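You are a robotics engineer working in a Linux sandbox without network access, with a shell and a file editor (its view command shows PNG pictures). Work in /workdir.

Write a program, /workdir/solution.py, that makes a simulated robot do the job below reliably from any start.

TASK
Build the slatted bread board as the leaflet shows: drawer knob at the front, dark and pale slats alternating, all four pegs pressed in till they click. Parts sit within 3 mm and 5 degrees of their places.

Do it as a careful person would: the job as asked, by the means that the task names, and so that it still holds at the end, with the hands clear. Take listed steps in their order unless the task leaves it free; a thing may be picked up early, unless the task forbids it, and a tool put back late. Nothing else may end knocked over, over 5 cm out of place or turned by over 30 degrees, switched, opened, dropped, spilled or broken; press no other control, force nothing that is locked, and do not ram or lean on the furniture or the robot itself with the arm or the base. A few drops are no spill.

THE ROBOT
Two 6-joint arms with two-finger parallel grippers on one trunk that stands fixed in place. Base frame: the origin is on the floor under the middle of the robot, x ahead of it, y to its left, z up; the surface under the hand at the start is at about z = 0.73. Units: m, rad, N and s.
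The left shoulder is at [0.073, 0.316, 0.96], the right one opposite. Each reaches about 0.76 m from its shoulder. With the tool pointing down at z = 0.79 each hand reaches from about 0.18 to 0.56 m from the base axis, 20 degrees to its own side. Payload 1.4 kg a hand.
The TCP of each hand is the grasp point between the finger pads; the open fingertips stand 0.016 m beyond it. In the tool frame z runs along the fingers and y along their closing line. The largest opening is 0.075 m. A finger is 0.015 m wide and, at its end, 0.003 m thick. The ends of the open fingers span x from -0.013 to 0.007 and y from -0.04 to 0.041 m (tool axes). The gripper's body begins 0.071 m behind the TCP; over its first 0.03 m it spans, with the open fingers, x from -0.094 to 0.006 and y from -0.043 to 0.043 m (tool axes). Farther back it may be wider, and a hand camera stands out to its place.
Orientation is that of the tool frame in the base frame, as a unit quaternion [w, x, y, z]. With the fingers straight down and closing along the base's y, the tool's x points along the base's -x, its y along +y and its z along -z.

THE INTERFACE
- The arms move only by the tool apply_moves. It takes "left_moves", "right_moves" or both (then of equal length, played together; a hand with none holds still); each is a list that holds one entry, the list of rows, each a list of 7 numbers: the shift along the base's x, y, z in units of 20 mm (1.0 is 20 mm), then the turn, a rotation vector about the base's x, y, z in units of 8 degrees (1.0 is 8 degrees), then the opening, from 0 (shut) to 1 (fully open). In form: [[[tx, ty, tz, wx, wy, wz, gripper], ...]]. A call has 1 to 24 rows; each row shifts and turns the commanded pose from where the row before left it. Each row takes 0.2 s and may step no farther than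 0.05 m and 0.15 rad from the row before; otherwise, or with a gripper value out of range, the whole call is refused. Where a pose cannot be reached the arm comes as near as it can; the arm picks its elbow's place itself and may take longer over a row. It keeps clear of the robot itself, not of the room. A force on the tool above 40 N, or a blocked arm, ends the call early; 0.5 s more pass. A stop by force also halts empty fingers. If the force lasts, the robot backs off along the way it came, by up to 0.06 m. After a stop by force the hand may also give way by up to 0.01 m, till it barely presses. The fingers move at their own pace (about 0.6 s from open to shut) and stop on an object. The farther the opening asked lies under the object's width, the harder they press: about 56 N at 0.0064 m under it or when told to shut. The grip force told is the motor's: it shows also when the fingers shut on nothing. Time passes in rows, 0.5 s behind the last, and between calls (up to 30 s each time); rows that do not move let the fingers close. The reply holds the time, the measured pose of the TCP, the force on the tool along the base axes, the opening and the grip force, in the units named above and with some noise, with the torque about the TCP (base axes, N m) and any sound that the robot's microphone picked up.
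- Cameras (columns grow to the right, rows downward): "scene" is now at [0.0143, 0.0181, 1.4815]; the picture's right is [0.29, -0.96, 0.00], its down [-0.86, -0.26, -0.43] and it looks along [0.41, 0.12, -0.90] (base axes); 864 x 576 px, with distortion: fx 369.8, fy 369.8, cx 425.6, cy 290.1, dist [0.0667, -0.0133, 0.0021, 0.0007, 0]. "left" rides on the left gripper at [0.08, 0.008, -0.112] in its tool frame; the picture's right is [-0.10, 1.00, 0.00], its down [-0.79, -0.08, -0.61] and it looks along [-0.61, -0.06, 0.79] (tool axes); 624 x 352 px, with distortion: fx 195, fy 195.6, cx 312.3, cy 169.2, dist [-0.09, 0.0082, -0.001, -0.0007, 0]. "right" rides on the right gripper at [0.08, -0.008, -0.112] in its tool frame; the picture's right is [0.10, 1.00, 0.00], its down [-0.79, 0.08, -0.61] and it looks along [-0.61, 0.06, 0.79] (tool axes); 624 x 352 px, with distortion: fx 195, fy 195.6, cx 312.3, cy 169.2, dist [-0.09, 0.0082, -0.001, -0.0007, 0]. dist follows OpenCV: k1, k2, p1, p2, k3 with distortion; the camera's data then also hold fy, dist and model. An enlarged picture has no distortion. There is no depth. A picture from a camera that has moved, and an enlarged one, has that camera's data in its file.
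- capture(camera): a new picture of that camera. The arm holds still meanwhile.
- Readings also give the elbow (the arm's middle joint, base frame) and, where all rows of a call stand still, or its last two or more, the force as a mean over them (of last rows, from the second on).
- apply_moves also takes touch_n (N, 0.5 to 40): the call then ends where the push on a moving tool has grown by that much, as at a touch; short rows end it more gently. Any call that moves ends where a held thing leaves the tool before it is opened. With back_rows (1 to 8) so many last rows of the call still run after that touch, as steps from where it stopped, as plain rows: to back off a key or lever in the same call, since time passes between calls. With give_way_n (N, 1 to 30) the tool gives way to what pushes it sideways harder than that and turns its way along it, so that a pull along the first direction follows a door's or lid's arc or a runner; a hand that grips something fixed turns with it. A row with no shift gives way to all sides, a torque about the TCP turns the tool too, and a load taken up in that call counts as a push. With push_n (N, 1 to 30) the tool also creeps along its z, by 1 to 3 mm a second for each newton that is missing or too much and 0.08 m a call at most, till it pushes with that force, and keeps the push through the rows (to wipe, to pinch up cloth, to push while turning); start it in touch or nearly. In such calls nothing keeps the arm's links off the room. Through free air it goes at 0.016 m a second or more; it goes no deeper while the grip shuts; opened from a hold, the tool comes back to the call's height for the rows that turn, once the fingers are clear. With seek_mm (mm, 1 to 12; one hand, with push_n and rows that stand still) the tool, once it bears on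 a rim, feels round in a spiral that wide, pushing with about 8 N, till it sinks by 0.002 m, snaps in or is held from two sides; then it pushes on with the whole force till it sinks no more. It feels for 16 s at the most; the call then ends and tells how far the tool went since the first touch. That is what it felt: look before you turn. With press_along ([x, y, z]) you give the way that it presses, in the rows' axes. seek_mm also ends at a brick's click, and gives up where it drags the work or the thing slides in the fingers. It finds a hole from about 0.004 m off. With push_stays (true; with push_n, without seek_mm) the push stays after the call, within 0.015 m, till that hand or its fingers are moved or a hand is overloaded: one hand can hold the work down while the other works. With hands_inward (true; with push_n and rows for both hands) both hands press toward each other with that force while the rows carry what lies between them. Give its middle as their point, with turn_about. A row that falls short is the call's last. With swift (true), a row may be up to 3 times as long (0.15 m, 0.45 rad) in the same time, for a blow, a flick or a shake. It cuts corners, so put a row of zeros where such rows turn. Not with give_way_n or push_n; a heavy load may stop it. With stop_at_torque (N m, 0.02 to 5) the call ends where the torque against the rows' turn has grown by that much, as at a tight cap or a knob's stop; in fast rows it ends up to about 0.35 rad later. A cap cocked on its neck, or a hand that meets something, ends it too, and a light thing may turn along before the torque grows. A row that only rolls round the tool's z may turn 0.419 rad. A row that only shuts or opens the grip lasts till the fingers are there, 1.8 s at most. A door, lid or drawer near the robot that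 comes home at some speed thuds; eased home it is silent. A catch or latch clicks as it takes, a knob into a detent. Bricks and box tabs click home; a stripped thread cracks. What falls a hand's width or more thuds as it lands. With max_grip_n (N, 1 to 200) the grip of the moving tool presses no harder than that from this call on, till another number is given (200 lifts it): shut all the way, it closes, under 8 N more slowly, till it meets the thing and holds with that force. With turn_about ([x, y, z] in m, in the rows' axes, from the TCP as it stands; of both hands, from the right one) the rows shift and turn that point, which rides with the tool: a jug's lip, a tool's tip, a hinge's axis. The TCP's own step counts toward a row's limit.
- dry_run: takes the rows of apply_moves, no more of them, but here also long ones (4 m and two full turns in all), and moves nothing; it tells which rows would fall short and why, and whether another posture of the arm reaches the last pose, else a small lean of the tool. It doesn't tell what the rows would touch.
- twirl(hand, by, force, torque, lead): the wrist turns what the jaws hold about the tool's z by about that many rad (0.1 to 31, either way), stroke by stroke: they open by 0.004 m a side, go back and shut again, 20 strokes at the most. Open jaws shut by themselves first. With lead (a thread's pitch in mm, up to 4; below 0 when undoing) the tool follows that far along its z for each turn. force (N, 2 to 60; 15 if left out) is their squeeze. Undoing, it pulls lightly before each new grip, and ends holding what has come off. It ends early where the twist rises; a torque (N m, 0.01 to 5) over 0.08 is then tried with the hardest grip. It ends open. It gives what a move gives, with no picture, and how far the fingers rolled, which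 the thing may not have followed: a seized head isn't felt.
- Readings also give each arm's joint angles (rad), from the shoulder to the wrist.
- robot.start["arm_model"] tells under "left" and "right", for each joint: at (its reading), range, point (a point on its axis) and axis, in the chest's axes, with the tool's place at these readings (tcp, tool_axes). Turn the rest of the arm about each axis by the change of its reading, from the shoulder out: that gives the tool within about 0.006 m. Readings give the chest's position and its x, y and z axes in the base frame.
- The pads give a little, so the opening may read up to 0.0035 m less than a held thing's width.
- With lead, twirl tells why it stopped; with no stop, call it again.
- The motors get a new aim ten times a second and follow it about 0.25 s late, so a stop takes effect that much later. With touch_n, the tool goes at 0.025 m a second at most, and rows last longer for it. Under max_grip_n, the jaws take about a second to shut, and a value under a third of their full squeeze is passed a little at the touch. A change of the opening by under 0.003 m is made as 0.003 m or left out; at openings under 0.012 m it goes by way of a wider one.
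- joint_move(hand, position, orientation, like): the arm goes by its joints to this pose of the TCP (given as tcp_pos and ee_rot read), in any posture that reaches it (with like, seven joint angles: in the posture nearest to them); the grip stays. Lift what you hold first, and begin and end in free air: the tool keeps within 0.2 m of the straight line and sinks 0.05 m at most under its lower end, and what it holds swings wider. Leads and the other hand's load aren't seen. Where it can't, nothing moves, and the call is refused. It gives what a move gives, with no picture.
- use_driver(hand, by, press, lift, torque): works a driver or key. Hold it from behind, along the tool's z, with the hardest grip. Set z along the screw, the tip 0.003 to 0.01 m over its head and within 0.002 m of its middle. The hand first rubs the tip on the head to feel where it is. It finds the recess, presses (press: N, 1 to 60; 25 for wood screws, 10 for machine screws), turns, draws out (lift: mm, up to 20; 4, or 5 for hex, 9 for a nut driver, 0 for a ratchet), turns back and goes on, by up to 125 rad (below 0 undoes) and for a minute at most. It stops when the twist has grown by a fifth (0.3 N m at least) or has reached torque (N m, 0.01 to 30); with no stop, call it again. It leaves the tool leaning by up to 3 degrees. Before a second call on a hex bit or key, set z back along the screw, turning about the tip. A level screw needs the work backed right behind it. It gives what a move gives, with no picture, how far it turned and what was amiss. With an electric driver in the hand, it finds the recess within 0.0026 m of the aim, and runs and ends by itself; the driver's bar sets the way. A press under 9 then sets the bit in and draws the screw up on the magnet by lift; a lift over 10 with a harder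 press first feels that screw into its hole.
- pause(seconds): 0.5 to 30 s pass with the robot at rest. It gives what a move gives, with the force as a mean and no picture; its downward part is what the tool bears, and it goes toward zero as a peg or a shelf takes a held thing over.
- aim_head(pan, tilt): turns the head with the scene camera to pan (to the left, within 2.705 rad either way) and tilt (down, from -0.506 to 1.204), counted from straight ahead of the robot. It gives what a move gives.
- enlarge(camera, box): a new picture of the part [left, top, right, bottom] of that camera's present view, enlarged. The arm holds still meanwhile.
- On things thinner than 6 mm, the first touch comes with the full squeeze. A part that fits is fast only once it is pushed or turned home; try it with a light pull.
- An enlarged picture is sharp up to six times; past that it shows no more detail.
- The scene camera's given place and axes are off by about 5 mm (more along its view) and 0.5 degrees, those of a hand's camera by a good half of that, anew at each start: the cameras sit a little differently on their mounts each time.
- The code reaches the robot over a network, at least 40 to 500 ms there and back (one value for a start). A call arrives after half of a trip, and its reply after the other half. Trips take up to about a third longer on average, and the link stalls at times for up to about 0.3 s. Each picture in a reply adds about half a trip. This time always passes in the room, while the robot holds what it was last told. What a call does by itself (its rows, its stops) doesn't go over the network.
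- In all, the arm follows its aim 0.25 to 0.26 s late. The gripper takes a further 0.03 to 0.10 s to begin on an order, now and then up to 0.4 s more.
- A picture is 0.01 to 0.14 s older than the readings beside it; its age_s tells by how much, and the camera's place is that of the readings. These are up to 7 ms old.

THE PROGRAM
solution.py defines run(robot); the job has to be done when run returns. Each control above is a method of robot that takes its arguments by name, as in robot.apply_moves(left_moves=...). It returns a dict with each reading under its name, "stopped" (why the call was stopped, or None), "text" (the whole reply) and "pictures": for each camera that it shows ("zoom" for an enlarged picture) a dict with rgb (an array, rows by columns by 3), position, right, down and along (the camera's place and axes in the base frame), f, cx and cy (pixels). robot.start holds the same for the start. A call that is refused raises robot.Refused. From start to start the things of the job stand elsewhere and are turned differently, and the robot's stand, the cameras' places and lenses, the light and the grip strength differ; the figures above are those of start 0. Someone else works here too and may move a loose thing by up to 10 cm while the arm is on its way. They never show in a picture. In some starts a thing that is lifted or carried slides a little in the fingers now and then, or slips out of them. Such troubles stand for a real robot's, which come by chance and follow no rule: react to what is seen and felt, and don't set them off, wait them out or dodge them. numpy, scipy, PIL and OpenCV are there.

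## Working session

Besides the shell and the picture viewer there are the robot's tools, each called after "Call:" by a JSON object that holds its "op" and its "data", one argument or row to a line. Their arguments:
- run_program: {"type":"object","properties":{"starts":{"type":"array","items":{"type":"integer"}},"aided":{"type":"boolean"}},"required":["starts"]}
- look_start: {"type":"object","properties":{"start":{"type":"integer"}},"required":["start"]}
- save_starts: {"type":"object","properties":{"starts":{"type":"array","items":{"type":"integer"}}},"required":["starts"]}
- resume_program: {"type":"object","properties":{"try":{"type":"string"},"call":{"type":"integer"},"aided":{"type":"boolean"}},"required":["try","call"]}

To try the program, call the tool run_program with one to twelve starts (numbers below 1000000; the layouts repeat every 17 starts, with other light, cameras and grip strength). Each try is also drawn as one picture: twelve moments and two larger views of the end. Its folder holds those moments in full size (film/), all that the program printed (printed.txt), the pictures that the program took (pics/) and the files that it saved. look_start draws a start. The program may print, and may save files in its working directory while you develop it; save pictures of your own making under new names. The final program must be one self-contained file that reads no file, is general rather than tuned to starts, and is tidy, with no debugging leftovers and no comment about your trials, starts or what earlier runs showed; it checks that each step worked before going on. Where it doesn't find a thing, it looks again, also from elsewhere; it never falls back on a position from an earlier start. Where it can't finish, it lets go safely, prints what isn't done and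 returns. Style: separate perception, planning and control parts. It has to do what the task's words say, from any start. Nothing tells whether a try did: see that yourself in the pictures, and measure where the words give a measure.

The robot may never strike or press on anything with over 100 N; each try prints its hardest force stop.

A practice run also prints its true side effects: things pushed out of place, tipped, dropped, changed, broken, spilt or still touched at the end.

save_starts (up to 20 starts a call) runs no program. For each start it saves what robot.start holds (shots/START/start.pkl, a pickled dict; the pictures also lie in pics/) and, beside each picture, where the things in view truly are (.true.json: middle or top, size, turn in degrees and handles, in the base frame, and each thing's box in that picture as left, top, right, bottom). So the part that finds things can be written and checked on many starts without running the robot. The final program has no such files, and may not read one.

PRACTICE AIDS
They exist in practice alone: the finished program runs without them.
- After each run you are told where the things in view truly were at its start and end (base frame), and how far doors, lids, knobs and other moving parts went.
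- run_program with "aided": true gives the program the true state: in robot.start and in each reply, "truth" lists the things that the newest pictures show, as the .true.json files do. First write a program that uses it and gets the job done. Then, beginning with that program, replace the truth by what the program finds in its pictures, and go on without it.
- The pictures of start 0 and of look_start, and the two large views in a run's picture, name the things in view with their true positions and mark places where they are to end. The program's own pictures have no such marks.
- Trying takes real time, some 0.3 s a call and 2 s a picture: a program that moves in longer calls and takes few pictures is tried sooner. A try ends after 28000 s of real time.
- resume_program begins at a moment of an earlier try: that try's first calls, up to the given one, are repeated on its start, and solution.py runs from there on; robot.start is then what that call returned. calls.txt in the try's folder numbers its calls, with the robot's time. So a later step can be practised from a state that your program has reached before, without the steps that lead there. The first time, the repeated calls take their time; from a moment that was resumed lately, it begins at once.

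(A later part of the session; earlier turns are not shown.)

```bash
cd /workdir; cat src/55_eyes.py src/70_job.py
```

```text
# ---------------------------------------------------------------------------
# Perception: taking pictures and keeping the table's model in step with them
# ---------------------------------------------------------------------------

WIDE_VIEW, TIP_VIEW = (60, 0, 564, 283), (222, 100, 402, 201)
FINE = (3 * MM, 1.9 * MM)
PADS = pose((0, 0, 10 * MM))


class Eyes:
    def __init__(self, robot, hands, table):
        self.robot, self.hands, self.table = robot, hands, table
        self.scene, self.lens, self.tiles, self.doubted = None, None, [], []

    def aim_head(self, pan, tilt):
        self.robot.aim_head(pan=pan, tilt=tilt)
        self.lens = self.robot.capture(camera="scene")["pictures"]["scene"]
        self.scene = Frame(camera_pose(self.lens))

    def scene_view(self, low, high):
        """An enlarged picture of a part of the table."""
        corners = [(x, y, z) for x, y in itertools.product(*zip(low, high)) for z in (TABLE_Z, 0.79)]
        uv = View(self.lens, self.scene).project(np.array(corners))[0]
        size = np.array(self.lens["rgb"].shape[1::-1])
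        box = np.r_[np.maximum(uv.min(0) - 4, 0), np.minimum(uv.max(0) + 4, size)]
        picture = self.robot.enlarge(camera="scene", box=box.tolist())["pictures"]["zoom"]
        return View(picture, self.scene)

    def scene_tiles(self):
        low, high = self.table.area
        ys = np.linspace(low[1], high[1], 5)
        return [self.scene_view((low[0], a), (high[0], b)) for a, b in zip(ys, ys[1:])]

    def first_survey(self):
        """Finds the mats, then the base and the parts, and trues up the scene camera on them."""
        table = self.table
        table.bodies.clear()
        finder = Finder(PlanView([self.scene_view(*table.area)], *table.area), table.bodies)
        if len(finder.find("mat", 2, 0.3)) < 2:
            return False
        table.bound()
        self.tiles = self.scene_tiles()
        finder.plan = PlanView(self.tiles, *table.area)
        if not finder.find("base", 1, 0.45):
            return False
        table.base = table.of_kind("base")[0]
        self.adjust(5 * MM, *FINE)
        finder.plan = PlanView(self.tiles, *table.area)
        finder.find_kit()
        self.adjust(*FINE)
        table.add_racks()
        return True

    def adjust(self, *reaches):
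        free = {b: leeway(b, 4, 1.5) for b in self.table.bodies}
        Fit(self.tiles, self.table.bodies, {self.scene: spread(5, 0.5), **free}).refine(*reaches)

    def survey(self):
        """Forgets the loose things that aren't where they were, and looks for all that is missing."""
        table = self.table
        for body in table.loose("holder", *GRIPS):
            fit = Fit(self.tiles, table.bodies, {body: leeway(body, 2, 1)}, [body]).refine(4 * MM, *FINE)
            share, count = fit.support()
            if share < 0.62 and count > 3:
                note("gone", body.kind, fit.support(), body.centre / MM)
                fit.undo()
                table.bodies.remove(body)
                table.lost += [body] if body.kind in KIT else []
        finder = Finder(PlanView(self.tiles, *table.area), table.bodies, table.racks)
        before = list(table.bodies)
        for body in table.lost:
            if finder.count(body.kind) < KIT[body.kind]:
                finder.find_near(body, 0.7)
        finder.find_kit()
        table.lost = [b for b in table.lost if finder.count(b.kind) < KIT[b.kind]]
        for b in table.bodies:
            if b not in before:
                note("found", b.kind, b.centre / MM, yaw_of(b.T) / DEG, b.T[2, :3] / DEG)

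    def search(self, hand):
        """Looks for the missing parts in a picture from a hand's camera."""
        table, view = self.table, self.look(hand)
        Finder(PlanView([view], *table.area), table.bodies, table.racks).find_kit()

    def view_table(self, whole):
        """New pictures of the board, or of all the table."""
        corners = self.table.base.corners[:, :2]
        self.tiles = (self.scene_tiles() if whole else
                      [self.scene_view(corners.min(0) - 0.03, corners.max(0) + 0.02)])
        return self.follow_board(120 if whole else 0)

    def stray_of(self, part):
        """How far a part of the board is seen to lie from where it is thought to."""
        fit = Fit(self.tiles, self.table.bodies, {part: leeway(part, 3, 1)}, [part])
        share = fit.search(9 * MM, 600).refine(4 * MM, *FINE).support()[0]
        note("check", part.kind, share, fit.strayed()[[0, 1, 5]] / spread(1, 1)[[0, 1, 5]])
        return share

    def follow_board(self, farthest):
        """Finds the base again with what is built on it, searching outward from where it was."""
        base, best = self.table.base, (0.0, self.table.base.T)
        was = base.T
        steps = range(-farthest, farthest + 1, 20)
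        for shift in sorted(itertools.product(steps, repeat=2), key=np.linalg.norm):
            base.put(shifted(was, np.r_[shift, 0] * MM))
            fit = Fit(self.tiles, self.table.bodies, {base: leeway(base, 7, 4)}, self.table.board())
            share = fit.search(22 * MM, 800).refine(5 * MM, *FINE).support()[0]
            best = max(best, (share, base.T), key=lambda pair: pair[0])
            if share > 0.62:
                break
        base.put(best[1] if best[0] > 0.45 else was)
        note("board", best[0], offset(was, base.T) / spread(1, 1))
        return best[0] > 0.45

    def fit(self, hand, view, free, measured=None):
        return Fit([view], self.table.bodies + hand.bodies, free, measured)

    def look(self, hand, box=WIDE_VIEW, without=(), bent=False):
        """Takes a picture and finds the hand's place from what it shows.

        An arm that bears on something is bent: the picture then tells nothing about its joints.
        """
        view = hand.picture(box)
        anchors = [b for b in self.table.bodies
                   if b is not hand.load and b not in without and view.shows(b.probes).any()]
        doubt = 1.3 * hand.model.doubt(hand.reading) + (spread(2, 0.8) if bent else spread(0.6, 0.1))
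        for widening in (1, 2.5):
            reach = np.clip(5 * doubt[:3].max() * widening, 8 * MM, 40 * MM)
            fit = self.fit(hand, view, {hand.frame: doubt * widening}, anchors)
            share, count = fit.search(reach, 1200 if reach < 20 * MM else 3000).refine(
                *[8 * MM] * int(reach > 20 * MM), 4 * MM, *FINE).support()
            if share > 0.55 and count > 15:
                break
            note("look?", share, count, fit.strayed() / spread(1, 1))
            fit.undo()
            if count <= 15 and hand.calibrated:
                return view
        else:
            raise Setback("the %s camera doesn't show what it should" % hand.side)
        roots = dict.fromkeys(b.chain()[-1] for b in anchors)
        free = {b: leeway(b, 1.5 if b is self.table.base else 1, 0.3) for b in roots}
        fit = self.fit(hand, view, {hand.frame: doubt * widening, **free}, anchors).refine(*FINE)
        seen = hand.frame.T
        fit.undo()
        if not bent:
            hand.model.update(hand.reading, seen, fit.covariance[:6, :6])
        hand.frame.local = seen if bent else hand.model.true(hand.reading)
        return view

    def close_box(self, hand, points):
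        """The part of a hand camera's picture that holds some points."""
        uv = View(hand.lens, hand.camera).project(points)[0]
        middle, size = (uv.min(0) + uv.max(0)) / 2, np.array(hand.lens["rgb"].shape[1::-1])
        half = np.clip((np.ptp(uv, axis=0) / size).max() + 0.1, 0.4, 0.8) * size / 2
        middle = np.clip(middle, half, size - half)
        return np.r_[middle - half, middle + half].tolist()

    def find_fingers(self, hand):
        """Measures where the hand's camera sits against the open fingertips."""
        view, seen = hand.picture(TIP_VIEW), hand.camera.T
        tips = Frame(hand.frame.T)
        fingers = [Body("finger", f.local, tips, f.shape) for f in hand.fingers.values()]
        fit = Fit([view], self.table.bodies + fingers, {tips: spread(3, 0.02)}, fingers)
        if fit.search(9 * MM, 800).refine(3 * MM, 1.5 * MM, 0.8 * MM).support()[0] < 0.6:
            return False
        hand.camera.local = inverse(tips.T) @ seen
        return True

    def find_part(self, hand, view, part, doubt, others=()):
        """Fits a part, with what rides on it, to a hand's picture; tells if that bears it out."""
        fit = Fit([view, *others], self.table.bodies + hand.bodies, {part: doubt},
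                  [b for b in self.table.bodies if part in b.chain()])
        reach = np.clip(3 * doubt[:3].max() + 0.2 * doubt[3:].max(), 6 * MM, 25 * MM)
        quality = fit.search(reach, 800).refine(4 * MM, *FINE).quality(part)
        note("seen", part.kind, quality, fit.support(), fit.strayed() / spread(1, 1))
        if quality < 0.38:
            fit.undo()
        return quality >= 0.38

    def mind_neighbours(self, hand, view):
        """Makes sure that the loose things near a hand are where they are thought to be."""
        for body in self.table.loose(*GRIPS):
            distance = np.linalg.norm((body.probes - hand.frame.T[:3, 3])[:, :2], axis=1).min()
            if distance < 0.16 and body not in self.doubted and view.shows(body.probes).any():
                fit = self.fit(hand, view, {body: leeway(body, 1.5, 0.7)}, [body])
                share, count = fit.refine(4 * MM, *FINE).support()
                fit.undo()
                if share < 0.3 and count >= 12:
                    self.doubted.append(body)
                    raise Setback("a %s has been moved" % body.kind)

    def find_load(self, hand, view, doubt, may_have_slid=True):
        """Measures how a part lies in the hand."""
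        part, hold = hand.load, Frame(PADS, hand.frame)
        part.ride_on(hold)
        best, least = PADS, 0.3
        for widened in (doubt, spread((8, 0.6, 4), (1, 7, 1)))[:1 + may_have_slid]:
            fit = self.fit(hand, view, {hold: widened}, [part])
            reach = np.clip(2.5 * widened[0] + 0.2 * widened[4], 5 * MM, 30 * MM)
            quality = fit.search(reach, 1200).refine(4 * MM, *FINE).quality(part)
            note("held", quality, fit.support(), fit.strayed() / spread(1, 1))
            if quality > least:
                best = hold.local
            fit.undo()
            if quality > 0.66:
                break
            least = max(quality + 0.15, 0.55)
        hold.local = best
        part.ride_on(hand.frame)

    def find_depth(self, peg, views, others=()):
        """Finds how deep a peg stands in its hole; gives the share of its edges that is borne out."""
        trials = []
        for z in np.arange(PEG_Z, RAIL_TOP + 6, 3) * MM:
            peg.local[2, 3] = z
            fit = Fit(views, self.table.bodies + list(others), {peg: spread((0.7, 0.7, 1.2), 0.01)}, [peg])
            share, count = fit.refine(*FINE).support()
            trials.append((share * count / (count + 3), peg.local))
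            fit.undo()
        share, best = max(trials, key=lambda trial: trial[0])
        peg.local[2, 3] = best[2, 3]
        note("depth", share, best[:3, 3] / MM)
        return share


# ---------------------------------------------------------------------------
# The job
# ---------------------------------------------------------------------------

# seats: the poses, in the base's frame, in which a part may be left at this place
Place = namedtuple("Place", "name kind seats")


def place(name, kind, xyz, yaws):
    return Place(name, kind, np.array([flat_pose(*np.array(xyz) * MM, yaw * DEG) for yaw in yaws]))


SIDES = (("right", 1), ("left", -1))
STEPS = [
    [place(side + " rail", "rail", (s * RAIL_X, 0, BASE_TOP), [90 + 90 * s]) for side, s in SIDES],
    [place("back rail", "back", (0, BACK_Y, BASE_TOP), (90, -90))],
    [place("drawer", "drawer", (0, -0.4, BASE_TOP), [0])],
    [place("dark slat %d" % (k + 4), "dark", (0, k * NOTCH_PITCH, SLAT_Z), (90, -90)) for k in (3, 1, -1, -3)],
    [place("pale slat %d" % (k + 4), "pale", (0, k * NOTCH_PITCH, SLAT_Z), (90, -90)) for k in (2, 0, -2)],
    [place(side + " keeper", "keeper", (s * RAIL_X, 0, RAIL_TOP), (0, 180)) for side, s in SIDES],
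    [place("%s %s peg" % (end, side), "peg", (s * RAIL_X, e * HOLE_Y, PEG_SET), range(0, 360, 10))
     for end, e in (("back", 1), ("front", -1)) for side, s in SIDES],
]
SLIDING = {"drawer": 2.0 * MM, "keeper": 3.5 * MM}  # parts that nothing locates, and how far off they may lie
HEAD_AIMS = ((0.15, 1.1), (0.0, 1.0), (0.35, 1.0), (0.15, 1.2))
PATIENCE, MOST_SETBACKS = 7, 40


def note(*words):
    pass


class Job:
    def __init__(self, robot):
        self.robot = robot
        self.hands = [Hand(robot, side) for side in ("left", "right")]
        self.table = Table()
        self.eyes = Eyes(robot, self.hands, self.table)
        self.planner = Planner(self.hands, self.table)
        self.skills = Skills(self.hands, self.table, self.eyes, self.planner)
        self.head_aims, self.trouble = itertools.cycle(HEAD_AIMS), None
        self.done, self.checked, self.clicked = {}, set(), set()

    def open_places(self, step):
        return [spot for spot in step if spot.name not in self.done]

    # -- keeping track --------------------------------------------------------

    def take_stock(self):
        """Clears the hands away and brings the model of the table up to date."""
        for hand in self.hands:
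            self.skills.withdraw(hand)
        if self.table.base is None:
            self.eyes.aim_head(*next(self.head_aims))
            if not self.eyes.first_survey():
                raise Setback("the mats or the base weren't found")
            return
        if not self.eyes.view_table(whole=True):
            raise Setback("the board wasn't found")
        self.check_parts()
        self.eyes.survey()
        for spot in next(filter(None, map(self.open_places, STEPS)), ()):
            self.recognise(spot)

    def inspect(self):
        for hand in self.hands:
            self.skills.park(hand)
        self.skills.attempt = None
        if not (self.eyes.view_table(whole=False) and self.check_parts()):
            raise Setback("a part isn't in its place")

    def check_parts(self):
        """Measures the parts that are new or could have moved; those out of place count as loose again."""
        all_well = True
        for spot in itertools.chain(*STEPS):
            part = self.done.get(spot.name)
            if part is None or (spot.name in self.checked and part.kind not in ("peg", *SLIDING)):
                continue
            if self.is_seated(part, spot):
                self.checked.add(spot.name)
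                continue
            all_well = False
            del self.done[spot.name]
            self.checked.discard(spot.name)
            self.clicked.discard(spot.name)
            part.ride_on(None)
        return all_well

    def is_seated(self, part, spot):
        known = spot.name in self.checked
        if part.kind == "peg":
            share = self.eyes.find_depth(part, self.eyes.tiles)
            return share > (0.25 if known else 0.45) and part.local[2, 3] < (RAIL_TOP - 4) * MM
        before = part.local
        share = self.eyes.stray_of(part)
        if share < 0.5:
            part.local = before
            return known and share > 0.25
        seat, miss = self.nearest_seat(part, spot)
        if part.kind not in SLIDING and miss < 2.5 * MM:
            part.local = seat.copy()
        return miss < SLIDING.get(part.kind, 2.5 * MM)

    def nearest_seat(self, part, spot):
        """The seat that a part is nearest to, and how far its ends are off along any of the base's axes."""
        base = self.table.base.T
        misses = [np.abs(miss_of(part, base @ seat) @ base[:3, :3]).max() for seat in spot.seats]
        return spot.seats[np.argmin(misses)], min(misses)

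    def recognise(self, spot):
        """A part that was lost on its way may have come to sit in its place."""
        table = self.table
        if spot.kind == "peg" and len(table.of_kind("peg")) < KIT["peg"]:
            peg = Body("peg", spot.seats[0], table.base)
            table.bodies.append(peg)
            if self.eyes.find_depth(peg, self.eyes.tiles) < 0.55:
                table.bodies.remove(peg)
            elif peg.local[2, 3] < (RAIL_TOP - 4) * MM:
                self.done[spot.name] = peg
            else:
                peg.ride_on(None)
        for part in table.loose(spot.kind) if spot.kind != "peg" else ():
            if self.nearest_seat(part, spot)[1] < 1.8 * MM:
                part.ride_on(table.base)
                self.done[spot.name] = part

    # -- building ---------------------------------------------------------------

    def parts_for(self, spots):
        """The loose parts to choose from; one that lies on the board has to be cleared first."""
        table, kind = self.table, spots[0].kind
        if not table.loose(kind):
            self.skills.search(kind)
        parts = sorted(table.loose(kind), key=lambda b: b.centre[0])
        astray = [b for b in parts if footprint_has(table.base, b.centre, 10 * MM)]
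        there = (table.base.T @ spots[0].seats[0])[:3, 3]
        return [min(astray, key=lambda b: np.linalg.norm(b.centre - there))] if astray else parts

    def fill(self, spots):
        """Takes a part to one of these places, or to where it can be taken better."""
        table, planner, skills = self.table, self.planner, self.skills
        parts = self.parts_for(spots)
        if spots[0].kind in SLIDING and self.slide_home(parts[0], spots[0]):
            return
        options = [(planner.move_for(parts, table.base.T @ s.seats), s) for s in spots]
        options = [option for option in options if option[0]]
        if not options:
            raise Setback("no way was found to fit the " + spots[0].name)
        move, spot = max(options, key=lambda option: option[0].cost)
        hand, part = move.hand, move.part
        note("MOVE", spot.name, hand.side, move.cost, move.roll, move.rest is not None, "w", move.width / MM, "p", angle_between(-move.grasp[:3, 2], UP) / DEG)
        skills.take(move)
        goals = table.base.T @ spot.seats if move.rest is None else move.rest[None]
        k = planner.goal_for(hand, goals)
        if k is None:
            skills.put_down(hand, planner.rest_for(hand))
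        elif move.rest is not None:
            skills.put_down(hand, move.rest)
        else:
            skills.put_in(hand, spot.seats[k])
            self.done[spot.name] = part

    def slide_home(self, part, spot):
        """Slides a part that lies flat close by its place; tells if it is such a one."""
        goal = self.table.base.T @ self.nearest_seat(part, spot)[0]
        near = (np.abs(offset(goal, part.T)) < spread((20, 40, 2), (1.5, 1.5, 12))).all()
        move = near and self.planner.direct(part, goal[None])
        if move:
            note("SLIDE", spot.name, offset(goal, part.T) / spread(1, 1))
            self.skills.slide(move, part, goal, 0.8 * MM)
            part.ride_on(self.table.base)
            self.done[spot.name] = part
        return bool(move)

    def draw_board_near(self):
        """Slides the board toward the robot, by a rail, till both arms can work on all of it."""
        table, base = self.table, self.table.base
        mats = table.of_kind("mat")
        front = min(mat.corners[:, 0].min() for mat in mats)
        heading = np.mean([yaw_of(mat.T) for mat in mats])
        middle = np.mean([mat.T[:2, 3] for mat in mats], 0)
        x = max(0.39, front + 0.085)
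        goal = flat_pose(x, middle[1] + (x - middle[0]) * np.tan(heading), TABLE_Z, heading - np.pi / 2)
        way = offset(base.T, goal)
        if abs(way[1]) < 15 * MM and abs(way[5]) < 7 * DEG:
            return
        moves = (self.planner.direct(rail, (goal @ rail.local)[None]) for rail in table.of_kind("rail"))
        move = min(filter(None, moves), key=lambda m: m.cost, default=None)
        if move:
            note("DRAG", move.hand.side, move.cost, way / spread(1, 1))
            self.skills.slide(move, base, goal, 8 * MM)
            self.inspect()

    def build(self):
        for number, step in enumerate(STEPS):
            if all(spot.name in self.checked for spot in step):
                continue
            if number == 1 and self.open_places(step):
                self.draw_board_near()
            for _ in range(3 * len(step)):
                spots = self.open_places(step)
                if spots:
                    self.fill(spots if number == 0 else spots[:1])
            if self.open_places(step):
                raise Setback("a part couldn't be brought to its place")
            self.inspect()
        for spot in STEPS[-1]:
            if spot.name not in self.clicked and self.skills.press(self.done[spot.name]):
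                self.clicked.add(spot.name)
        self.inspect()
        if len(self.clicked) < len(STEPS[-1]):
            raise Setback("a peg didn't click")

    def work(self):
        """Builds on till the board is done, or setbacks come with no progress between them."""
        best, in_a_row = 0, 0
        for _ in range(MOST_SETBACKS):
            try:
                self.take_stock()
                self.build()
                return True
            except (Setback, self.robot.Refused) as setback:
                note("SETBACK", setback)
                self.trouble = setback
            if self.skills.attempt:
                hand, T = self.skills.attempt
                hand.mishaps.append(T)
                self.skills.attempt = None
            progress = len(self.done) + len(self.checked) + len(self.clicked)
            best, in_a_row = max(best, progress), 1 if progress > best else in_a_row + 1
            if in_a_row == PATIENCE:
                break
        return False

    def give_up(self):
        for hand in self.hands:
            for step in (self.skills.withdraw, self.skills.release, self.skills.withdraw):
                try:
                    step(hand)
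                except (Setback, self.robot.Refused):
                    continue
        left = [spot.name for spot in itertools.chain(*STEPS) if spot.name not in self.checked]
        left += ["pressing the " + spot.name for spot in STEPS[-1] if spot.name not in self.clicked]
        print("Stopped, because %s. Not done: %s." % (self.trouble, ", ".join(left) or "the last check"))


def run(robot):
    job = Job(robot)
    if job.work():
        print("The bread board is built, and all four pegs have clicked.")
    else:
        job.give_up()
```

```bash
cd /workdir; cat src/60_skills.py; cat dev/tail.py dev/snap.py dev/snaplib.py dev/replay.py
```

```text
# ---------------------------------------------------------------------------
# Control: taking, fitting, sliding and pressing parts
# ---------------------------------------------------------------------------

PARKING = {"left": (0.45, -0.5, 1.45, 1.25, 0, 0), "right": (0, -0.5, 1.45, 1.25, 0, 0)}
TOOL_DOWN = turn(y=np.pi)

# A gate is a rim that a part has to pass, with the way through it and the height under which
# the part is through (both heights in mm over its seat). Each stage gives the place of the
# part's lowest corner (mm across, along and over the rim), how far the part is tipped toward
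# that corner (degrees along and across) and how far it is swung about its middle. The corner
# goes in first and slides up to the walls, which then guide the rest.
Gate = namedtuple("Gate", "rim stages through")
END_FIRST = [(0, -2.5, 2, 2.5, 0, 0), (0, -2.5, -4, 2.5, 0, 0), (0, 2.5, -4, 2.5, 0, 0),
             (0, 2.5, -6, 0, 0, 0), (0, 0.5, -10, 0, 0, 0)]
SIDE_FIRST = [(-3, -4, 3, 4, 0, 0), (-3, -4, -5, 4, 0, 0), (-3, 5, -5, 4, 0, 0), (-3, 5, -7, 0, 0, 0),
              (-3, 1, -14, 0, 0, 0)]
CORNER_FIRST = [(-2.5, -2.5, 1.5, 2, 16, 0), (-2.5, -2.5, -2.5, 2, 16, 0), (-2.5, 3, -2.5, 2, 16, 0),
                (-2.5, 3, -2.5, 0, 16, 0), (3.5, 3, -3.5, 0, 16, 0), (3.5, 2.5, -4, 0, 14, 1.2),
                (3.5, 2.5, -5, 0, 11, -1.2), (3, 2, -6, 0, 7, 1.2), (3, 2, -7, 0, 3, -1.2),
                (1, 1, -8, 0, 0, 0), (0, 0, -13.5, 0, 0, 0)]
RIM_FIRST = [(-2.2, 0, 1.5, 0, 14, 0), (-2.2, 0, -3, 0, 14, 0), (3.5, 0, -3, 0, 14, 0),
             (3.5, 2, -3.5, 0, 12, 0), (3.5, -2, -4, 0, 9, 0), (2.5, 1.5, -4.5, 0, 5, 0),
             (1.5, -1, -5, 0, 2, 0), (0, 0, -7.5, 0, 0, 0)]


def straight(depth):
    return [(0, 0, 1.5, 0, 0, 0), (0, 0, -depth, 0, 0, 0)]


PEG_SET = 30
ONTO_DOWELS = Gate(DOWEL_HEIGHT, straight(DOWEL_HEIGHT + 1.5), 2.5)
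INTO_NOTCHES = Gate(NOTCH_DEPTH, CORNER_FIRST, 2.3)
GATES = {
    "rail": [ONTO_DOWELS],
    "back": [Gate(RAIL_HEIGHT, END_FIRST, RAIL_HEIGHT - 6.5), ONTO_DOWELS],
    "drawer": [Gate(RAIL_HEIGHT, SIDE_FIRST, RAIL_HEIGHT - 8), Gate(0, straight(2), 4)],
    "dark": [INTO_NOTCHES],
    "pale": [INTO_NOTCHES],
    "keeper": [Gate(0, straight(1), 4)],
    "peg": [Gate(RAIL_TOP - PEG_SET, straight(8), RAIL_TOP - PEG_SET - 4)],
}
THROUGH_KEEPER = Gate(KEEPER_TOP - PEG_SET, RIM_FIRST, KEEPER_TOP - PEG_SET - 3.8)
INTO_HOLDER = Gate(HOLDER_HEIGHT - 12, RIM_FIRST, HOLDER_HEIGHT - 12 - 3.8)

# One gate on a part's way, with the body that has the gate and the part's seat in that body's frame
Leg = namedtuple("Leg", "host seat gate")


def ends_of(part):
    """The middles of the two ends of a part's underside, or a peg's tip, in its own frame."""
    if part.kind == "peg":
        return np.zeros((1, 3))
    low, high = part.shape.bounds
    along = np.abs(GRIPS[part.kind].site[:3, 1]) * (high - low) / 2
    return (low + high) / 2 * (1, 1, 0) + np.array([-along, along])


def miss_of(part, goal):
    """How far a part's ends are from their places at a goal, in the room's axes."""
    return carry(part.T, ends_of(part)) - carry(goal, ends_of(part))


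class Skills:
    def __init__(self, hands, table, eyes, planner):
        self.hands, self.table, self.eyes, self.planner = hands, table, eyes, planner
        self.attempt = None

    def travel(self, hand, goal):
        hand.follow(self.planner.route(hand, goal))

    def park(self, hand):
        if not hand.parked:
            self.travel(hand, hand.model.true(hand.model.kinematics.forward(np.array(PARKING[hand.side]))))
            hand.parked = True

    def engage(self, hand):
        """Clears the other arm away, and trues this one up if that is still to do."""
        for other in self.hands:
            if other is not hand:
                self.park(other)
        if hand.calibrated:
            return
        side = 1 if hand.side == "left" else -1
        x, y, _ = self.table.base.centre
        hand.opening = FULL_OPENING
        for shift, z, yaw in ((0.05, 0.87, 0), (0.1, 0.85, -50)):
            goal = flat_pose(min(x - 0.07, 0.42), y + side * shift, z, side * yaw * DEG) @ TOOL_DOWN
            while hand.model.room(goal) < 0.1:
                goal = shifted(goal, 0.01 * unit(hand.model.kinematics.foot - goal[:3, 3]) * (1, 1, 0))
            self.travel(hand, goal)
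            self.eyes.look(hand)
            if not hand.calibrated and self.eyes.find_fingers(hand):
                hand.calibrated = True
                self.eyes.look(hand)

    def withdraw(self, hand):
        """From wherever a step was broken off: puts back what the hand holds, and parks it."""
        if hand.parked:
            return
        hand.command = hand.reading
        if not hand.load and hand.opening == 0 and hand.width > 3 * MM:
            hand.set_opening(min(hand.width + 6 * MM, FULL_OPENING))
        if hand.frame.T[2, 3] < TABLE_Z + 0.12:
            hand.go(shifted(hand.aim, UP * 35 * MM), 12 * MM)
        if hand.load:
            self.put_down(hand, self.planner.rest_for(hand))
        self.park(hand)

    def release(self, hand):
        """The last resort: lowers the load onto whatever is under it, and lets go."""
        part = hand.load
        if not part:
            return
        others = [b for b in self.table.obstacles() if b is not part]
        points = carry(part.T, SKINS[part.kind])
        drop = (points[:, 2] - heights(others, points[:, :2])).min()
        hand.trace([shifted(hand.aim, UP * -max(drop, 0))])
        self.let_go(hand, None)

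    def search(self, kind):
        """Looks over the table from above the mats and the board, till a loose part of a kind is found."""
        table = self.table
        places = [body.centre for body in table.of_kind("mat", "base")]
        for (x, y, _), heading in itertools.product(places, (70, -70)):
            T = flat_pose(min(x, 0.45), y, 0.9, heading * DEG) @ TOOL_DOWN
            hand = max(self.hands, key=lambda h: h.model.room(T))
            if hand.model.room(T) > 0:
                self.engage(hand)
                self.travel(hand, T)
                self.eyes.search(hand)
                if table.loose(kind):
                    return
        raise Setback("no %s was found" % kind)

    # -- taking -------------------------------------------------------------

    def grip(self, move):
        """Looks at a part from above it, goes down round it and shuts the fingers."""
        hand, part, planner, eyes = move.hand, move.part, self.planner, self.eyes
        self.engage(hand)
        T = planner.rolled(part, move.grasp, move.roll)
        self.attempt = hand, T
        hand.opening = planner.opening_for(part, T, move.width) or move.width + LETTING_GO
        self.travel(hand, shifted(T, UP * HOVER))
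        low = part.corners[:, 2].max() + 5 * MM - carry(T, (0, 0, TIP))[2]
        subject = part.chain()[-1]
        level = subject.kind == "peg" or np.abs(subject.T[2, :3]).max() > 0.9999
        for height, shift in ((low, 3), (0, 1)):
            view = eyes.look(hand)
            doubt = leeway(subject, shift, 0.6 * shift) if level else spread(shift, 0.5 * shift)
            if not eyes.find_part(hand, view, subject, doubt, () if level else eyes.tiles):
                raise Setback("the %s isn't where it was" % part.kind)
            if height:
                eyes.mind_neighbours(hand, view)
            T = planner.rolled(part, move.grasp, move.roll)
            hand.go(shifted(T, UP * height), 12 * MM)
        hand.settle(T, PADS[None, :3, 3], 1.2 * MM, 2)
        hand.set_opening(0.0)
        note("shut", hand.width / MM, offset(T, hand.frame.T) / spread(1, 1))
        if not -3.5 * MM < hand.width - move.width < 2.5 * MM:
            raise Setback("the fingers missed the %s" % part.kind)

    def take(self, move):
        hand, part = move.hand, move.part
        self.grip(move)
        part.ride_on(hand.frame)
        part.local = self.squared(part, move.grasp)
        hand.load, hand.load_width = part, move.width
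        start = hand.aim
        free = shifted(start, UP * (32 if part.kind == "peg" else 10) * MM)
        hand.follow([[start, free], [free, shifted(start, UP * HOVER)]], 14 * MM)
        doubt = spread((2, 0.6, 1.2), (1 + abs(move.roll) / 3, 1.2, 0.6))
        self.eyes.find_load(hand, self.eyes.look(hand), doubt)

    @staticmethod
    def squared(part, grasp):
        """A part's pose in the hand once the pads have squared it up."""
        change = offset(PADS, part.local @ grasp @ PADS)
        if part.kind == "peg":
            change[3:] = 0
        return PADS @ nudge(change * (1, 0, 1, 0, 1, 0)) @ inverse(PADS) @ inverse(grasp)

    # -- putting ------------------------------------------------------------

    def bring(self, hand, T, tolerance, tries):
        """Holds the load at a pose in free air."""
        part = hand.load
        hand.settle(T @ inverse(part.local), carry(part.local, ends_of(part)), tolerance, tries)

    def lead(self, hand, poses, step=3 * MM):
        hand.trace([T @ inverse(hand.load.local) for T in poses], step)

    def let_go(self, hand, parent):
        part = hand.load
        part.ride_on(parent)
        hand.load = None
        hand.set_opening(hand.load_width + LETTING_GO)
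        rise = max(part.corners[:, 2].max() + 8 * MM - carry(hand.frame.T, (0, 0, TIP))[2], 15 * MM)
        hand.go(shifted(hand.aim, UP * rise), 10 * MM)
        return part

    def put_down(self, hand, rest):
        part = hand.load
        self.attempt = hand, rest @ inverse(part.local)
        if part.kind == "peg" and rest[2, 2] > 0.9:
            return self.put_in_holder(hand, rest)
        self.travel(hand, shifted(rest, UP * 20 * MM) @ inverse(part.local))
        view = self.eyes.look(hand)
        self.eyes.find_load(hand, view, spread((1.5, 0.3, 1), (0.3, 1, 0.3)))
        self.bring(hand, shifted(rest, UP * 3 * MM), 1.5 * MM, 2)
        self.lead(hand, [shifted(rest, UP * -MM)])
        self.let_go(hand, None).put(rest)

    def put_in_holder(self, hand, rest):
        holder = self.table.nearest("holder", rest[:3, 3])
        self.insert(hand, [Leg(holder, pose(UP * 12 * MM, inverse(holder.T) @ rest), INTO_HOLDER)])
        self.let_go(hand, None).put(rest)

    def put_in(self, hand, seat):
        """Fits the load to the board and lets go of it."""
        part, base = hand.load, self.table.base
        self.attempt = hand, base.T @ seat @ inverse(part.local)
        legs = [Leg(base, seat, gate) for gate in GATES[part.kind]]
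        if part.kind == "peg":
            keeper = self.table.nearest("keeper", (base.T @ seat)[:3, 3])
            over_hole = inverse(keeper.local) @ seat
            over_hole[:2, 3] = 0, np.sign(over_hole[1, 3]) * HOLE_Y * MM
            legs.insert(0, Leg(keeper, over_hole, THROUGH_KEEPER))
        self.insert(hand, legs)
        self.let_go(hand, base)
        part.local = seat.copy()
        if part.kind == "peg":
            self.eyes.find_depth(part, [self.eyes.look(hand, without=[part])], hand.bodies)

    def insert(self, hand, legs):
        """Brings the load through its gates to its seat, with a fresh start if it bears on a rim."""
        part = hand.load
        for attempt in range(4):
            way = self.way_in(hand, legs[0], attempt)
            self.line_up(hand, legs[0], way)
            for leg in legs:
                if not self.pass_gate(hand, leg, way if leg is legs[0] else self.way_in(hand, leg, 0), attempt):
                    break
            else:
                if part.kind == "peg":
                    self.lead(hand, [shifted(leg.host.T @ leg.seat, UP * -MM)])
                return
            clear = (legs[0].gate.rim + 12) * MM - miss_of(part, leg.host.T @ leg.seat)[:, 2].min()
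            hand.trace([shifted(hand.aim, UP * (clear + 5 * MM))], 6 * MM)
        raise Setback("the %s didn't go in" % part.kind)

    def way_in(self, hand, leg, attempt):
        """The load's poses at the stages of a gate, in the seat's frame.

        The end at the hand's camera goes first. Later attempts take another corner and a wider sweep.
        """
        part, grasp, goal = hand.load, inverse(hand.load.local), leg.host.T @ leg.seat
        stages = np.array(leg.gate.stages, float) * np.r_[np.full(2, 1.4 if attempt > 1 else 1), 1, 1, 1, 1]
        if part.kind == "peg":
            heading = np.arctan2(-grasp[0, 1], grasp[1, 1])
            corners = [(turn(z=heading + k * np.pi / 2), np.array([4 * MM, 0, 0]), 1, 1) for k in (0, 2, 1, 3)]
        else:
            axes = pose(R=GRIPS[part.kind].site)
            half = np.abs(carry(inverse(axes), part.shape.corners)).max(0)
            end = np.sign(carry(inverse(part.T @ axes), hand.camera.T[:3, 3])[1])
            corners = [(axes, half * (side, end, 0), side, end) for side in ((1, -1) if stages[0, 4] else (1,))]
        options = []
        for k, (axes, corner, side, end) in enumerate(corners):
            way = np.array([axes @ pose(corner + np.array([side * across, end * along, leg.gate.rim + up]) * MM)
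                            @ turn(x=-end * pitch * DEG) @ turn(y=side * roll * DEG) @ pose(-corner)
                            @ turn(z=swing * DEG) @ inverse(axes)
                            for across, along, up, pitch, roll, swing in stages])
            room = hand.model.room(goal @ way @ grasp).min()
            fits = room > 0 and self.planner.clear(goal @ way[len(way) // 3] @ grasp, hand.load_width, [part])
            merit = min(room, 0.15) - 0.06 * (k > 1) - 0.03 * (goal @ way[0] @ grasp)[2, 2]
            options.append((fits, merit, way))
        options.sort(key=lambda option: option[:2], reverse=True)
        return options[attempt % max(sum(option[0] for option in options), 1)][2]

    def line_up(self, hand, leg, way):
        """Holds the load over its first gate and measures both from there."""
        part = hand.load
        T = shifted(leg.host.T @ leg.seat @ way[0], UP * 14 * MM)
        if part.kind == "dark":  # its end doesn't show against the shade of a notch
            T = T @ pose((0, np.sign(carry(inverse(part.T), hand.camera.T[:3, 3])[1]) * 18 * MM, 0))
        if np.linalg.norm(offset(part.T, T)[:3]) < 40 * MM and miss_of(part, T)[:, 2].min() > -5 * MM and (
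                np.linalg.norm(offset(part.T, T)[3:]) < 35 * DEG):
            hand.go(T @ inverse(part.local), 15 * MM)
        else:
            self.travel(hand, T @ inverse(part.local))
        self.sight(hand, leg.host, False)

    def sight(self, hand, host, close):
        """Measures the load, and what it is to go into."""
        part, box = hand.load, WIDE_VIEW
        if close:
            ends = carry(part.T, ends_of(part))
            near = ends[np.linalg.norm(ends - hand.camera.T[:3, 3], axis=1).argmin()]
            if part.kind == "drawer":
                near = near + part.T[:3, :3] @ (0, -0.08, 0)
            around = np.array(list(itertools.product((-0.02, 0.02), (-0.02, 0.02), (-0.015, 0.015))))
            box = self.eyes.close_box(hand, np.vstack([near + around, hand.frame.T[:3, 3]]))
        view = self.eyes.look(hand, box)
        for body in host.chain()[::-1]:
            doubt = leeway(body, 0.7, 0.15) if close else leeway(body, 2, 0.5)
            if not self.eyes.find_part(hand, view, body, doubt):
                raise Setback("the %s isn't where it was" % body.kind)
        shaded = close and part.kind == "dark"
        sway = 1 if part.kind == "peg" else 0.3
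        self.eyes.find_load(hand, view, spread((0.4 if shaded else 1.2, 0.3, 0.8), (sway, 0.8, sway)), not shaded)

    def pass_gate(self, hand, leg, way, attempt):
        """Leads the load through a gate; at a plain one it also feels about for the opening."""
        part, (host, seat, gate) = hand.load, leg
        self.bring(hand, shifted(host.T @ seat @ way[0], UP * 2.5 * MM), 1.2 * MM, 2)
        self.sight(hand, host, True)
        way = host.T @ seat @ way
        self.bring(hand, way[0], 0.6 * MM, 3)
        note("aimed", miss_of(part, way[0]) / MM)
        self.lead(hand, way[1:], 2.5 * MM)
        through = (gate.through + 0.3 * attempt) * MM
        if self.is_below(hand, host.T @ seat, through):
            return True
        if len(way) > 2 or not gate.rim:
            return False
        touching = shifted(way[0], UP * -4.5 * MM)
        middle = carry(touching, ends_of(part)).mean(0)
        swing = 0 if part.kind == "peg" else 1 / 0.15
        self.lead(hand, [pose(middle + radius * np.array([np.cos(a), np.sin(a), 0]))
                         @ turn(z=swing * radius * np.sin(2.5 * a)) @ pose(-middle) @ touching
                         for a, radius in zip(np.arange(36) * np.pi / 3, np.linspace(1.5, 4.5, 36) * MM)]
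                  + [touching, way[-1]], 5 * MM)
        return self.is_below(hand, host.T @ seat, through)

    def is_below(self, hand, goal, height):
        """Whether the load is seen to have sunk to some height over a goal.

        The soft arm's readings hide much of a blockage, and a bar pivots between the pads:
        so it is judged by a picture, and near the grip.
        """
        part = hand.load
        note("felt", miss_of(part, goal) / MM)
        self.eyes.look(hand, bent=True)
        points = np.zeros((1, 3))
        if part.kind != "peg":
            along, gripped = GRIPS[part.kind].site[:3, 1], (inverse(part.local) @ PADS)[:3, 3]
            points = np.array([gripped - 0.04 * along, gripped + 0.04 * along, points[0]])
        miss = carry(part.T, points) - carry(goal, points)
        note("gate", height / MM, miss / MM)
        return miss[:, 2].max() < height and np.linalg.norm(miss[:, :2], axis=1).max() < 8 * MM

    # -- sliding and pressing -------------------------------------------------

    def slide(self, move, body, goal, tolerance):
        """Grips a part and slides the body that it belongs to over what it rests on."""
        hand = move.hand
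        self.grip(move)
        hold, level = inverse(body.T) @ hand.frame.T, body.T[2, 3]
        target = shifted(goal @ hold, UP * -3 * MM)
        for _ in range(4):
            hand.trace([target])
            body.put(hand.frame.T @ inverse(hold))
            miss = offset(goal, body.T)
            note("slid", miss / spread(1, 1))
            if np.linalg.norm(miss[:2]) < tolerance and abs(miss[5]) < 2.5 * DEG:
                break
            target = flat_pose(*goal[:2, 3], 0, -miss[5]) @ pose(np.r_[-body.T[:2, 3], 0]) @ target
        body.put(flat_pose(*body.T[:2, 3], level, yaw_of(body.T)))
        hand.trace([shifted(body.T @ hold, UP * -MM)])
        hand.set_opening(move.width + 2 * LETTING_GO)
        hand.go(shifted(hand.aim, UP * HOVER), 15 * MM)

    def press(self, peg):
        """Presses a peg's head with the shut fingertips till it clicks; tells if it did."""
        base = self.table.base
        hand, T = self.planner.press_for(peg)
        self.attempt = hand, T
        self.engage(hand)
        hold = inverse(peg.T) @ T
        hand.opening = 0.0
        self.travel(hand, shifted(T, UP * 25 * MM))
        for height in (8 * MM, 2 * MM):
            view = self.eyes.look(hand)
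            self.eyes.find_part(hand, view, base, leeway(base, 2, 0.5))
            if self.eyes.find_depth(peg, [view], hand.bodies) < 0.4:
                raise Setback("a peg isn't where it was")
            hand.settle(shifted(peg.T @ hold, UP * height), FINGERTIP[None], 0.8 * MM, 3)
        start, clicked = hand.frame.T, False
        note("press", hand.side, angle_between(-T[:3, 2], UP) / DEG, peg.local[2, 3] / MM)
        for force in (6, 10, 14, 18, 22, 26, 30):
            hand.play([None] * 10, push_n=force, press_along=[0, 0, -1])
            note("pressed", force, carry(inverse(base.T) @ hand.frame.T, FINGERTIP) / MM,
                 offset(start, hand.frame.T)[3:] / DEG, hand.reply[hand.side + "_wrist_force"])
            clicked = "click" in hand.reply["text"]
            if clicked:
                break
        hand.go(shifted(start, UP * 15 * MM), 10 * MM)
        self.eyes.find_depth(peg, [self.eyes.look(hand, without=[peg])], hand.bodies)
        return clicked




# ======================= development only =======================
import pickle, time, traceback
np.set_printoptions(precision=1, suppress=True, linewidth=200)
LIMIT = 4200; _T0 = time.time(); _LOG = []; _NOTES = open("notes.txt", "w"); _CLOCK = [0.0]


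def note(*words):
    text = " ".join("%.2f" % w if isinstance(w, float) else str(np.array(w).ravel()) if isinstance(w, (np.ndarray, list, tuple)) else str(w) for w in words)
    _NOTES.write("%d %.0f %s\n" % (len(_LOG), _CLOCK[0], text)); _NOTES.flush()


class Recorder:
    def __init__(self, robot):
        self.robot, self.start, self.Refused = robot, robot.start, robot.Refused

    def __getattr__(self, name):
        def call(**kw):
            if time.time() - _T0 > LIMIT: raise RuntimeError('dev time limit')
            reply = getattr(self.robot, name)(**kw)
            _LOG.append((name, kw, reply)); _CLOCK[0] = reply.get("time_s", _CLOCK[0])
            if reply.get("stopped"): note("STOP", reply["stopped"][:90])
            if "click" in reply["text"] or "thud" in reply["text"] or "sound" in reply["text"]: note("SOUND", {k: v for k, v in reply.items() if "sound" in k or "hear" in k}, [l[:120] for l in reply["text"].split("\n") if "click" in l or "thud" in l or "sound" in l])
            return reply
        return call


def run(robot):
    rec = Recorder(robot); t0 = time.time(); job = None
    try:
        job = Job(rec)
        DEV(job)
    except Exception:
        note(traceback.format_exc()); print(traceback.format_exc()[-200:])
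    finally:
        pickle.dump((robot.start, _LOG), open("log.pkl", "wb"))
        print("done", len(job.done), "clicked", len(job.clicked), "real %.0f" % (time.time() - t0))


def DEV(job):
    if not job.work(): job.give_up()

PATIENCE = 4
# snapshots of the model just before each find_part / find_load of a logged run
from replay import *
run=sys.argv[1]; out=[]
def hook(job):
    ey=job.eyes
    def keep(tag,hand,view,part,doubt):
        im=view.image; view.image=None
        out.append((job.robot.k,tag,copy.deepcopy((view,job.table,hand.bodies,hand.frame,hand.load,part,doubt)))); view.image=im
    fp,fl=ey.find_part,ey.find_load
    def find_part(hand,view,part,doubt): keep('part',hand,view,part,doubt); return fp(hand,view,part,doubt)
    def find_load(hand,view,doubt): keep('load',hand,view,hand.load,doubt); return fl(hand,view,doubt)
    ey.find_part,ey.find_load=find_part,find_load
import __main__,lib
lib.PATIENCE=5
replay(run,[9999],hook)
pickle.dump(out,open(f'/workdir/snaps/{run}.pkl','wb')); print(run,len(out))
from lib import *
import lib,__main__
class U(pickle.Unpickler):
    def find_class(s,m,n):
        if n in lib.__dict__ and m in('lib','builtins','__main__','replay') and n[0].isupper(): return lib.__dict__[n]
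        return super().find_class(m,n)
def snaps(run):
    out=U(open(f'/workdir/snaps/{run}.pkl','rb')).load()
    for k,tag,(view,table,hb,hf,load,part,doubt) in out:
        view.image=cv2.GaussianBlur(view.rgb.astype(np.float32),(0,0),0.7)
        for b in table.bodies:
            if b.kind in SHAPES: b.shape=SHAPES[b.kind]
        yield k,tag,view,table,hb,hf,load,part,doubt
RUNS=['009_start%d'%s for s in (0,2,4,5,10,13)]
# Replays a logged run through the present code (as long as the calls agree in kind).
from lib import *
import copy
class Stop(BaseException): pass
def _nocopy(self,memo): return self
Shape.__deepcopy__=_nocopy
class Replay:
    Refused=KeyError
    def __init__(s,run,upto,at):
        s.start,s.L=pickle.load(open(f'/workdir/runs/{run}/log.pkl','rb')); s.k=0; s.upto=upto; s.at=at; s.shots={}
    def __getattr__(s,name):
        if name.startswith('__'): raise AttributeError(name)
        def call(**kw):
            if s.k in s.at and s.job.last:
                h,v=s.job.last
                s.shots[s.k]=copy.deepcopy((v,s.job.table,h.bodies,h.frame,h.load))
            if s.k>=min(s.upto,len(s.L)): raise Stop()
            n,_,r=s.L[s.k]; s.k+=1
            if n!=name: print('diverged at',s.k,n,name); raise Stop()
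            return r
        return call
def replay(run,at,hook=None):
    r=Replay(run,max(at),at); job=Job(r); r.job=job; job.last=None
    for h in job.hands:
        def wrap(h=h,f=h.picture):
            def g(*a,**k):
                v=f(*a,**k); job.last=(h,v); return v
            return g
        h.picture=wrap()
    if hook: hook(job)
    try: job.work()
    except (Stop,Setback): pass
    return r.shots
```

```bash
cd /workdir; cat dev/lib.py; cat dev/pics.py; cat dev/t32.py; cat dev/mock.py; cat build.sh; ls runs/010_start1; wc -l runs/010_*/notes.txt
```

```text
import glob,os,pickle,json,time,sys
os.environ.setdefault('OMP_NUM_THREADS','1'); os.environ.setdefault('OPENBLAS_NUM_THREADS','1')
for _f in sorted(glob.glob('/workdir/src/*.py')): exec(compile(open(_f).read(),_f,'exec'))
np.set_printoptions(precision=2,suppress=True,linewidth=170)
def draw(fit,k=0,sc=2):
    e=fit.edges[k]; im=cv2.resize(e.view.rgb[:,:,::-1],None,fx=sc,fy=sc,interpolation=cv2.INTER_CUBIC)
    d,w=e.peaks(); mv=e.linearise([])[0]
    ok=((np.abs(d-mv[:,None])<2.2*e.noise[:,None])&(w>0.3)).any(1)
    for uv,o in zip(e.uv+mv[:,None]*e.normal,ok):
        cv2.circle(im,tuple(np.round(((uv+0.5)*sc-0.5)*8).astype(int)),10,(0,255,0) if o else (255,0,255),-1,cv2.LINE_AA,3)
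    return im
def grid(ims,nc):
    h=max(i.shape[0] for i in ims); w=max(i.shape[1] for i in ims)
    ims=[np.pad(i,((0,h-i.shape[0]),(0,w-i.shape[1]),(0,0))) for i in ims]
    while len(ims)%nc: ims.append(np.zeros_like(ims[0]))
    return np.vstack([np.hstack(ims[i:i+nc]) for i in range(0,len(ims),nc)])
KIND={'bread board base':'base','notched rail':'rail','back rail':'back','crumb drawer':'drawer','dark slat':'dark','pale slat':'pale','keeper strip':'keeper','locking peg':'peg'}
def truth_bodies(truth):
    out=[]
    for t in truth:
        k=KIND[t['name']]
        if t['tilt']>1: continue
        a=t['yaw']*DEG+(np.pi/2 if k in('back','dark','pale') else 0)
        T=flat_pose(t['centre'][0],t['centre'][1],t['foot_top_z'][0],a)
        if k=='drawer': T=T@pose((0,0.0195,0))
        out.append(Body(k,T))
    return out
def six(v): return np.r_[v[:3]*1e3,v[3:]/DEG]
def undist(p):
    K=np.array([[p['f'],0,p['cx']],[0,p['fy'],p['cy']],[0,0,1]]); K2=K.copy(); K2[1,1]=p['f']
    return dict(p,rgb=cv2.undistort(p['rgb'],K,np.array(p['dist'],float),None,K2))
def survey_tiles(tiles,verbose=True):
    cam=Frame(camera_pose(tiles[0])); views=[View(p,cam) for p in tiles]
    area=(0.15,-0.56),(0.72,0.70); B=[]; F=Finder(PlanView(views,*area),B); t=time.time()
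    F.find('mat',2,0.35); F.find('base',1,0.45)
    free={cam:spread(5,0.5)}; free.update({b:leeway(b,5,2) for b in B})
    f=Fit(views,B,free).refine(5*MM,3*MM,1.9*MM)
    F.plan=PlanView(views,*area); F.find_kit()
    free={cam:spread(5,0.5)}; free.update({b:leeway(b,5,2) for b in B})
    f=Fit(views,B,free).refine(3*MM,1.9*MM)
    if verbose:
        print('time',time.time()-t,F.plan.mat_hue,six(f.strayed()[:6]))
        for b in B: print(b.kind,b.centre*1e3,round(yaw_of(b.T)/DEG,1),round(angle_between(b.T[:3,2],UP)/DEG,1),np.round(f.support([b]),2))
    return cam,views,B,f
def compare(B,truth):
    out=[]
    for t in truth:
        c=[b for b in B if b.kind==KIND[t['name']]]
        if not c: out.append((t['name'],None)); continue
        b=min(c,key=lambda b:np.linalg.norm(b.centre-t['centre'])); out.append((t['name'],(b.centre-t['centre'])*1e3))
    return out
def wire(view,bodies,sc=2,im=None,col=(0,255,255)):
    if im is None: im=cv2.resize(view.rgb[:,:,::-1],None,fx=sc,fy=sc,interpolation=cv2.INTER_CUBIC)
    for b in bodies:
        pts,_=outline_points(view,b,3)
        if not len(pts): continue
        W=carry(b.T,pts); ok=view.shows(W); uv,d=view.project(W[ok])
        if not len(uv): continue
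        met=cast(view.frame.T[:3,3],view.rays(uv),bodies)[0]
        for p in uv[met>d-0.002]: cv2.circle(im,tuple(np.round(((p+0.5)*sc-0.5)*8).astype(int)),5,col,-1,cv2.LINE_AA,3)
    return im
# usage: pics.py run out ncols scale call1 call2 ... (nearest picture at or before that call count)
import sys,pickle,cv2,numpy as np
run,out,nc,sc=sys.argv[1],sys.argv[2],int(sys.argv[3]),float(sys.argv[4])
start,L=pickle.load(open(f'/workdir/runs/{run}/log.pkl','rb'))
ims=[]
want=[]
for a in sys.argv[5:]:
    if '-' in a: x,y=map(int,a.split('-')); want+=[k for k in range(x,min(y,len(L))+1) if L[k-1][2].get('pictures')]
    else:
        k=int(a)
        while not L[k-1][2].get('pictures'): k-=1
        want.append(k)
for k in want:
    p=list(L[k-1][2]['pictures'].values())[0]
    im=cv2.resize(p['rgb'][:,:,::-1],None,fx=sc,fy=sc,interpolation=cv2.INTER_AREA if sc<1 else cv2.INTER_CUBIC)
    cv2.putText(im,str(k),(5,20),0,0.7,(0,255,255),2); ims.append(im)
h=max(i.shape[0] for i in ims); w=max(i.shape[1] for i in ims)
ims=[np.pad(i,((0,h-i.shape[0]),(0,w-i.shape[1]),(0,0))) for i in ims]
while len(ims)%nc: ims.append(np.zeros_like(ims[0]))
cv2.imwrite(out,np.vstack([np.hstack(ims[i:i+nc]) for i in range(0,len(ims),nc)]))
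from snaplib import *
ims=[]
for run,calls in (('009_start2',(112,261)),('009_start5',(230,252))):
    for k,tag,view,tb,hb,hf,load,part,doubt in snaps(run):
        if k in calls and tag=='load':
            hold=Frame(PADS,hf); load.ride_on(hold)
            for widened in (doubt, spread((8, 0.6, 4), (1, 7, 1))):
                f=Fit([view],tb.bodies+hb,{hold:widened},[load])
                reach = np.clip(2.5 * widened[0] + 0.2 * widened[4], 5 * MM, 30 * MM)
                q=f.search(reach,1200).refine(4*MM,*FINE).quality(load)
                im=draw(f,0,1.0); cv2.putText(im,f'{run} {k} {load.kind} q{q:.2f} {six(f.strayed()).round(1)}',(5,20),0,0.55,(0,255,255),2); ims.append(im)
                f.undo()
print([i.shape for i in ims])
cv2.imwrite('../tmp/a.png',grid(ims,2))
# Kinematic dry run of the job's logic: perfect arms, no pictures.
from t16 import *
import lib,random
class Fake:
    Refused=KeyError
    def __init__(s,job,fail): s.job=job; s.t=0; s.calls=0; s.worst=[]; s.fail=fail
    def apply_moves(s,**kw):
        s.calls+=1
        for h in s.job.hands:
            rows=kw.get(h.side+'_moves')
            if not rows: continue
            T=h.reading.copy(); room=9; gap=9
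            for r in rows[0]:
                assert np.linalg.norm(r[:3])*0.02<=0.05 and np.linalg.norm(r[3:6])*8*DEG<=0.15 and 0<=r[6]<=1,r
                T=pose(T[:3,3]+np.array(r[:3])*0.02,rotation(np.array(r[3:6])*8*DEG)@T[:3,:3]); s.t+=0.2
                room=min(room,float(h.model.room(h.model.true(T))))
                if h.opening>0 or h.load: gap=min(gap,s.job.planner.gap(carry(h.model.true(T),gripper_points(h.load_width if h.load else h.opening)[0]),0,[h.load]))
            s.t+=0.8
            if room<-0.015 or gap<-1*MM: print('    ! room %.3f gap %.1f'%(room,gap/MM),[f.name for f in traceback.extract_stack()[-8:-1]])
            w=h.opening if h.opening>0 else s.job.width
            v=rotvec(T); a=np.linalg.norm(v)
            return {h.side+'_tcp_pos':T[:3,3],h.side+'_ee_rot':np.r_[np.cos(a/2),unit(v)*np.sin(a/2)],h.side+'_width':w,'stopped':None,'text':'click' if 'push_n' in kw else '',h.side+'_wrist_force':[0,0,0]}
import traceback
def mock(run,fail=0.0,verbose=True):
    job=load_map(run); rb=Fake(job,fail); job.width=0; job.robot=rb
    for h in job.hands:
        h.robot=rb; h.calibrated=True; h.command=h.reading
    e=job.eyes
    def look(*a,**k): rb.t+=0.7
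    e.look=look; e.find_part=lambda *a:True; e.mind_neighbours=e.find_load=e.survey=e.search=lambda *a:None
    e.find_depth=lambda *a:0.9; e.view_table=lambda **k:True; e.stray_of=lambda p:0.9
    g=job.skills.grip
    def grip(m): job.width=m.width; g(m)
    job.skills.grip=grip
    ib=job.skills.is_below
    job.skills.is_below=lambda *a: ib(*a) and random.random()>=fail
    lib.note=lambda *w: print(' ',round(rb.t),*[round(x,1) if isinstance(x,float) else x for x in w]) if w[0] in ('SETBACK','SLIDE') or (verbose and w[0] in ('MOVE','DRAG')) else None
    t=time.time(); ok=job.work(); print(run,ok,'sim',round(rb.t),'calls',rb.calls,'cpu',round(time.time()-t))
    if not ok: job.give_up()
if __name__=='__main__':
    for r in sys.argv[2:]: mock(r,float(sys.argv[1]),len(sys.argv)==3)
#!/bin/bash
# usage: build.sh [dev [extra.py]]
cd /workdir; cat src/*.py > solution.py
if [ "$1" = dev ]; then cat dev/tail.py $2 >> solution.py; fi
python3 -c "compile(open('/workdir/solution.py').read(),'s','exec')"
calls.txt
film
film.png
log.pkl
notes.txt
pics
printed.txt
solution.py
   20 runs/010_start1/notes.txt
  348 runs/010_start11/notes.txt
  287 runs/010_start14/notes.txt
   82 runs/010_start15/notes.txt
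  254 runs/010_start16/notes.txt
  150 runs/010_start3/notes.txt
   58 runs/010_start6/notes.txt
  212 runs/010_start7/notes.txt
   21 runs/010_start8/notes.txt
  150 runs/010_start9/notes.txt
 1582 total
```

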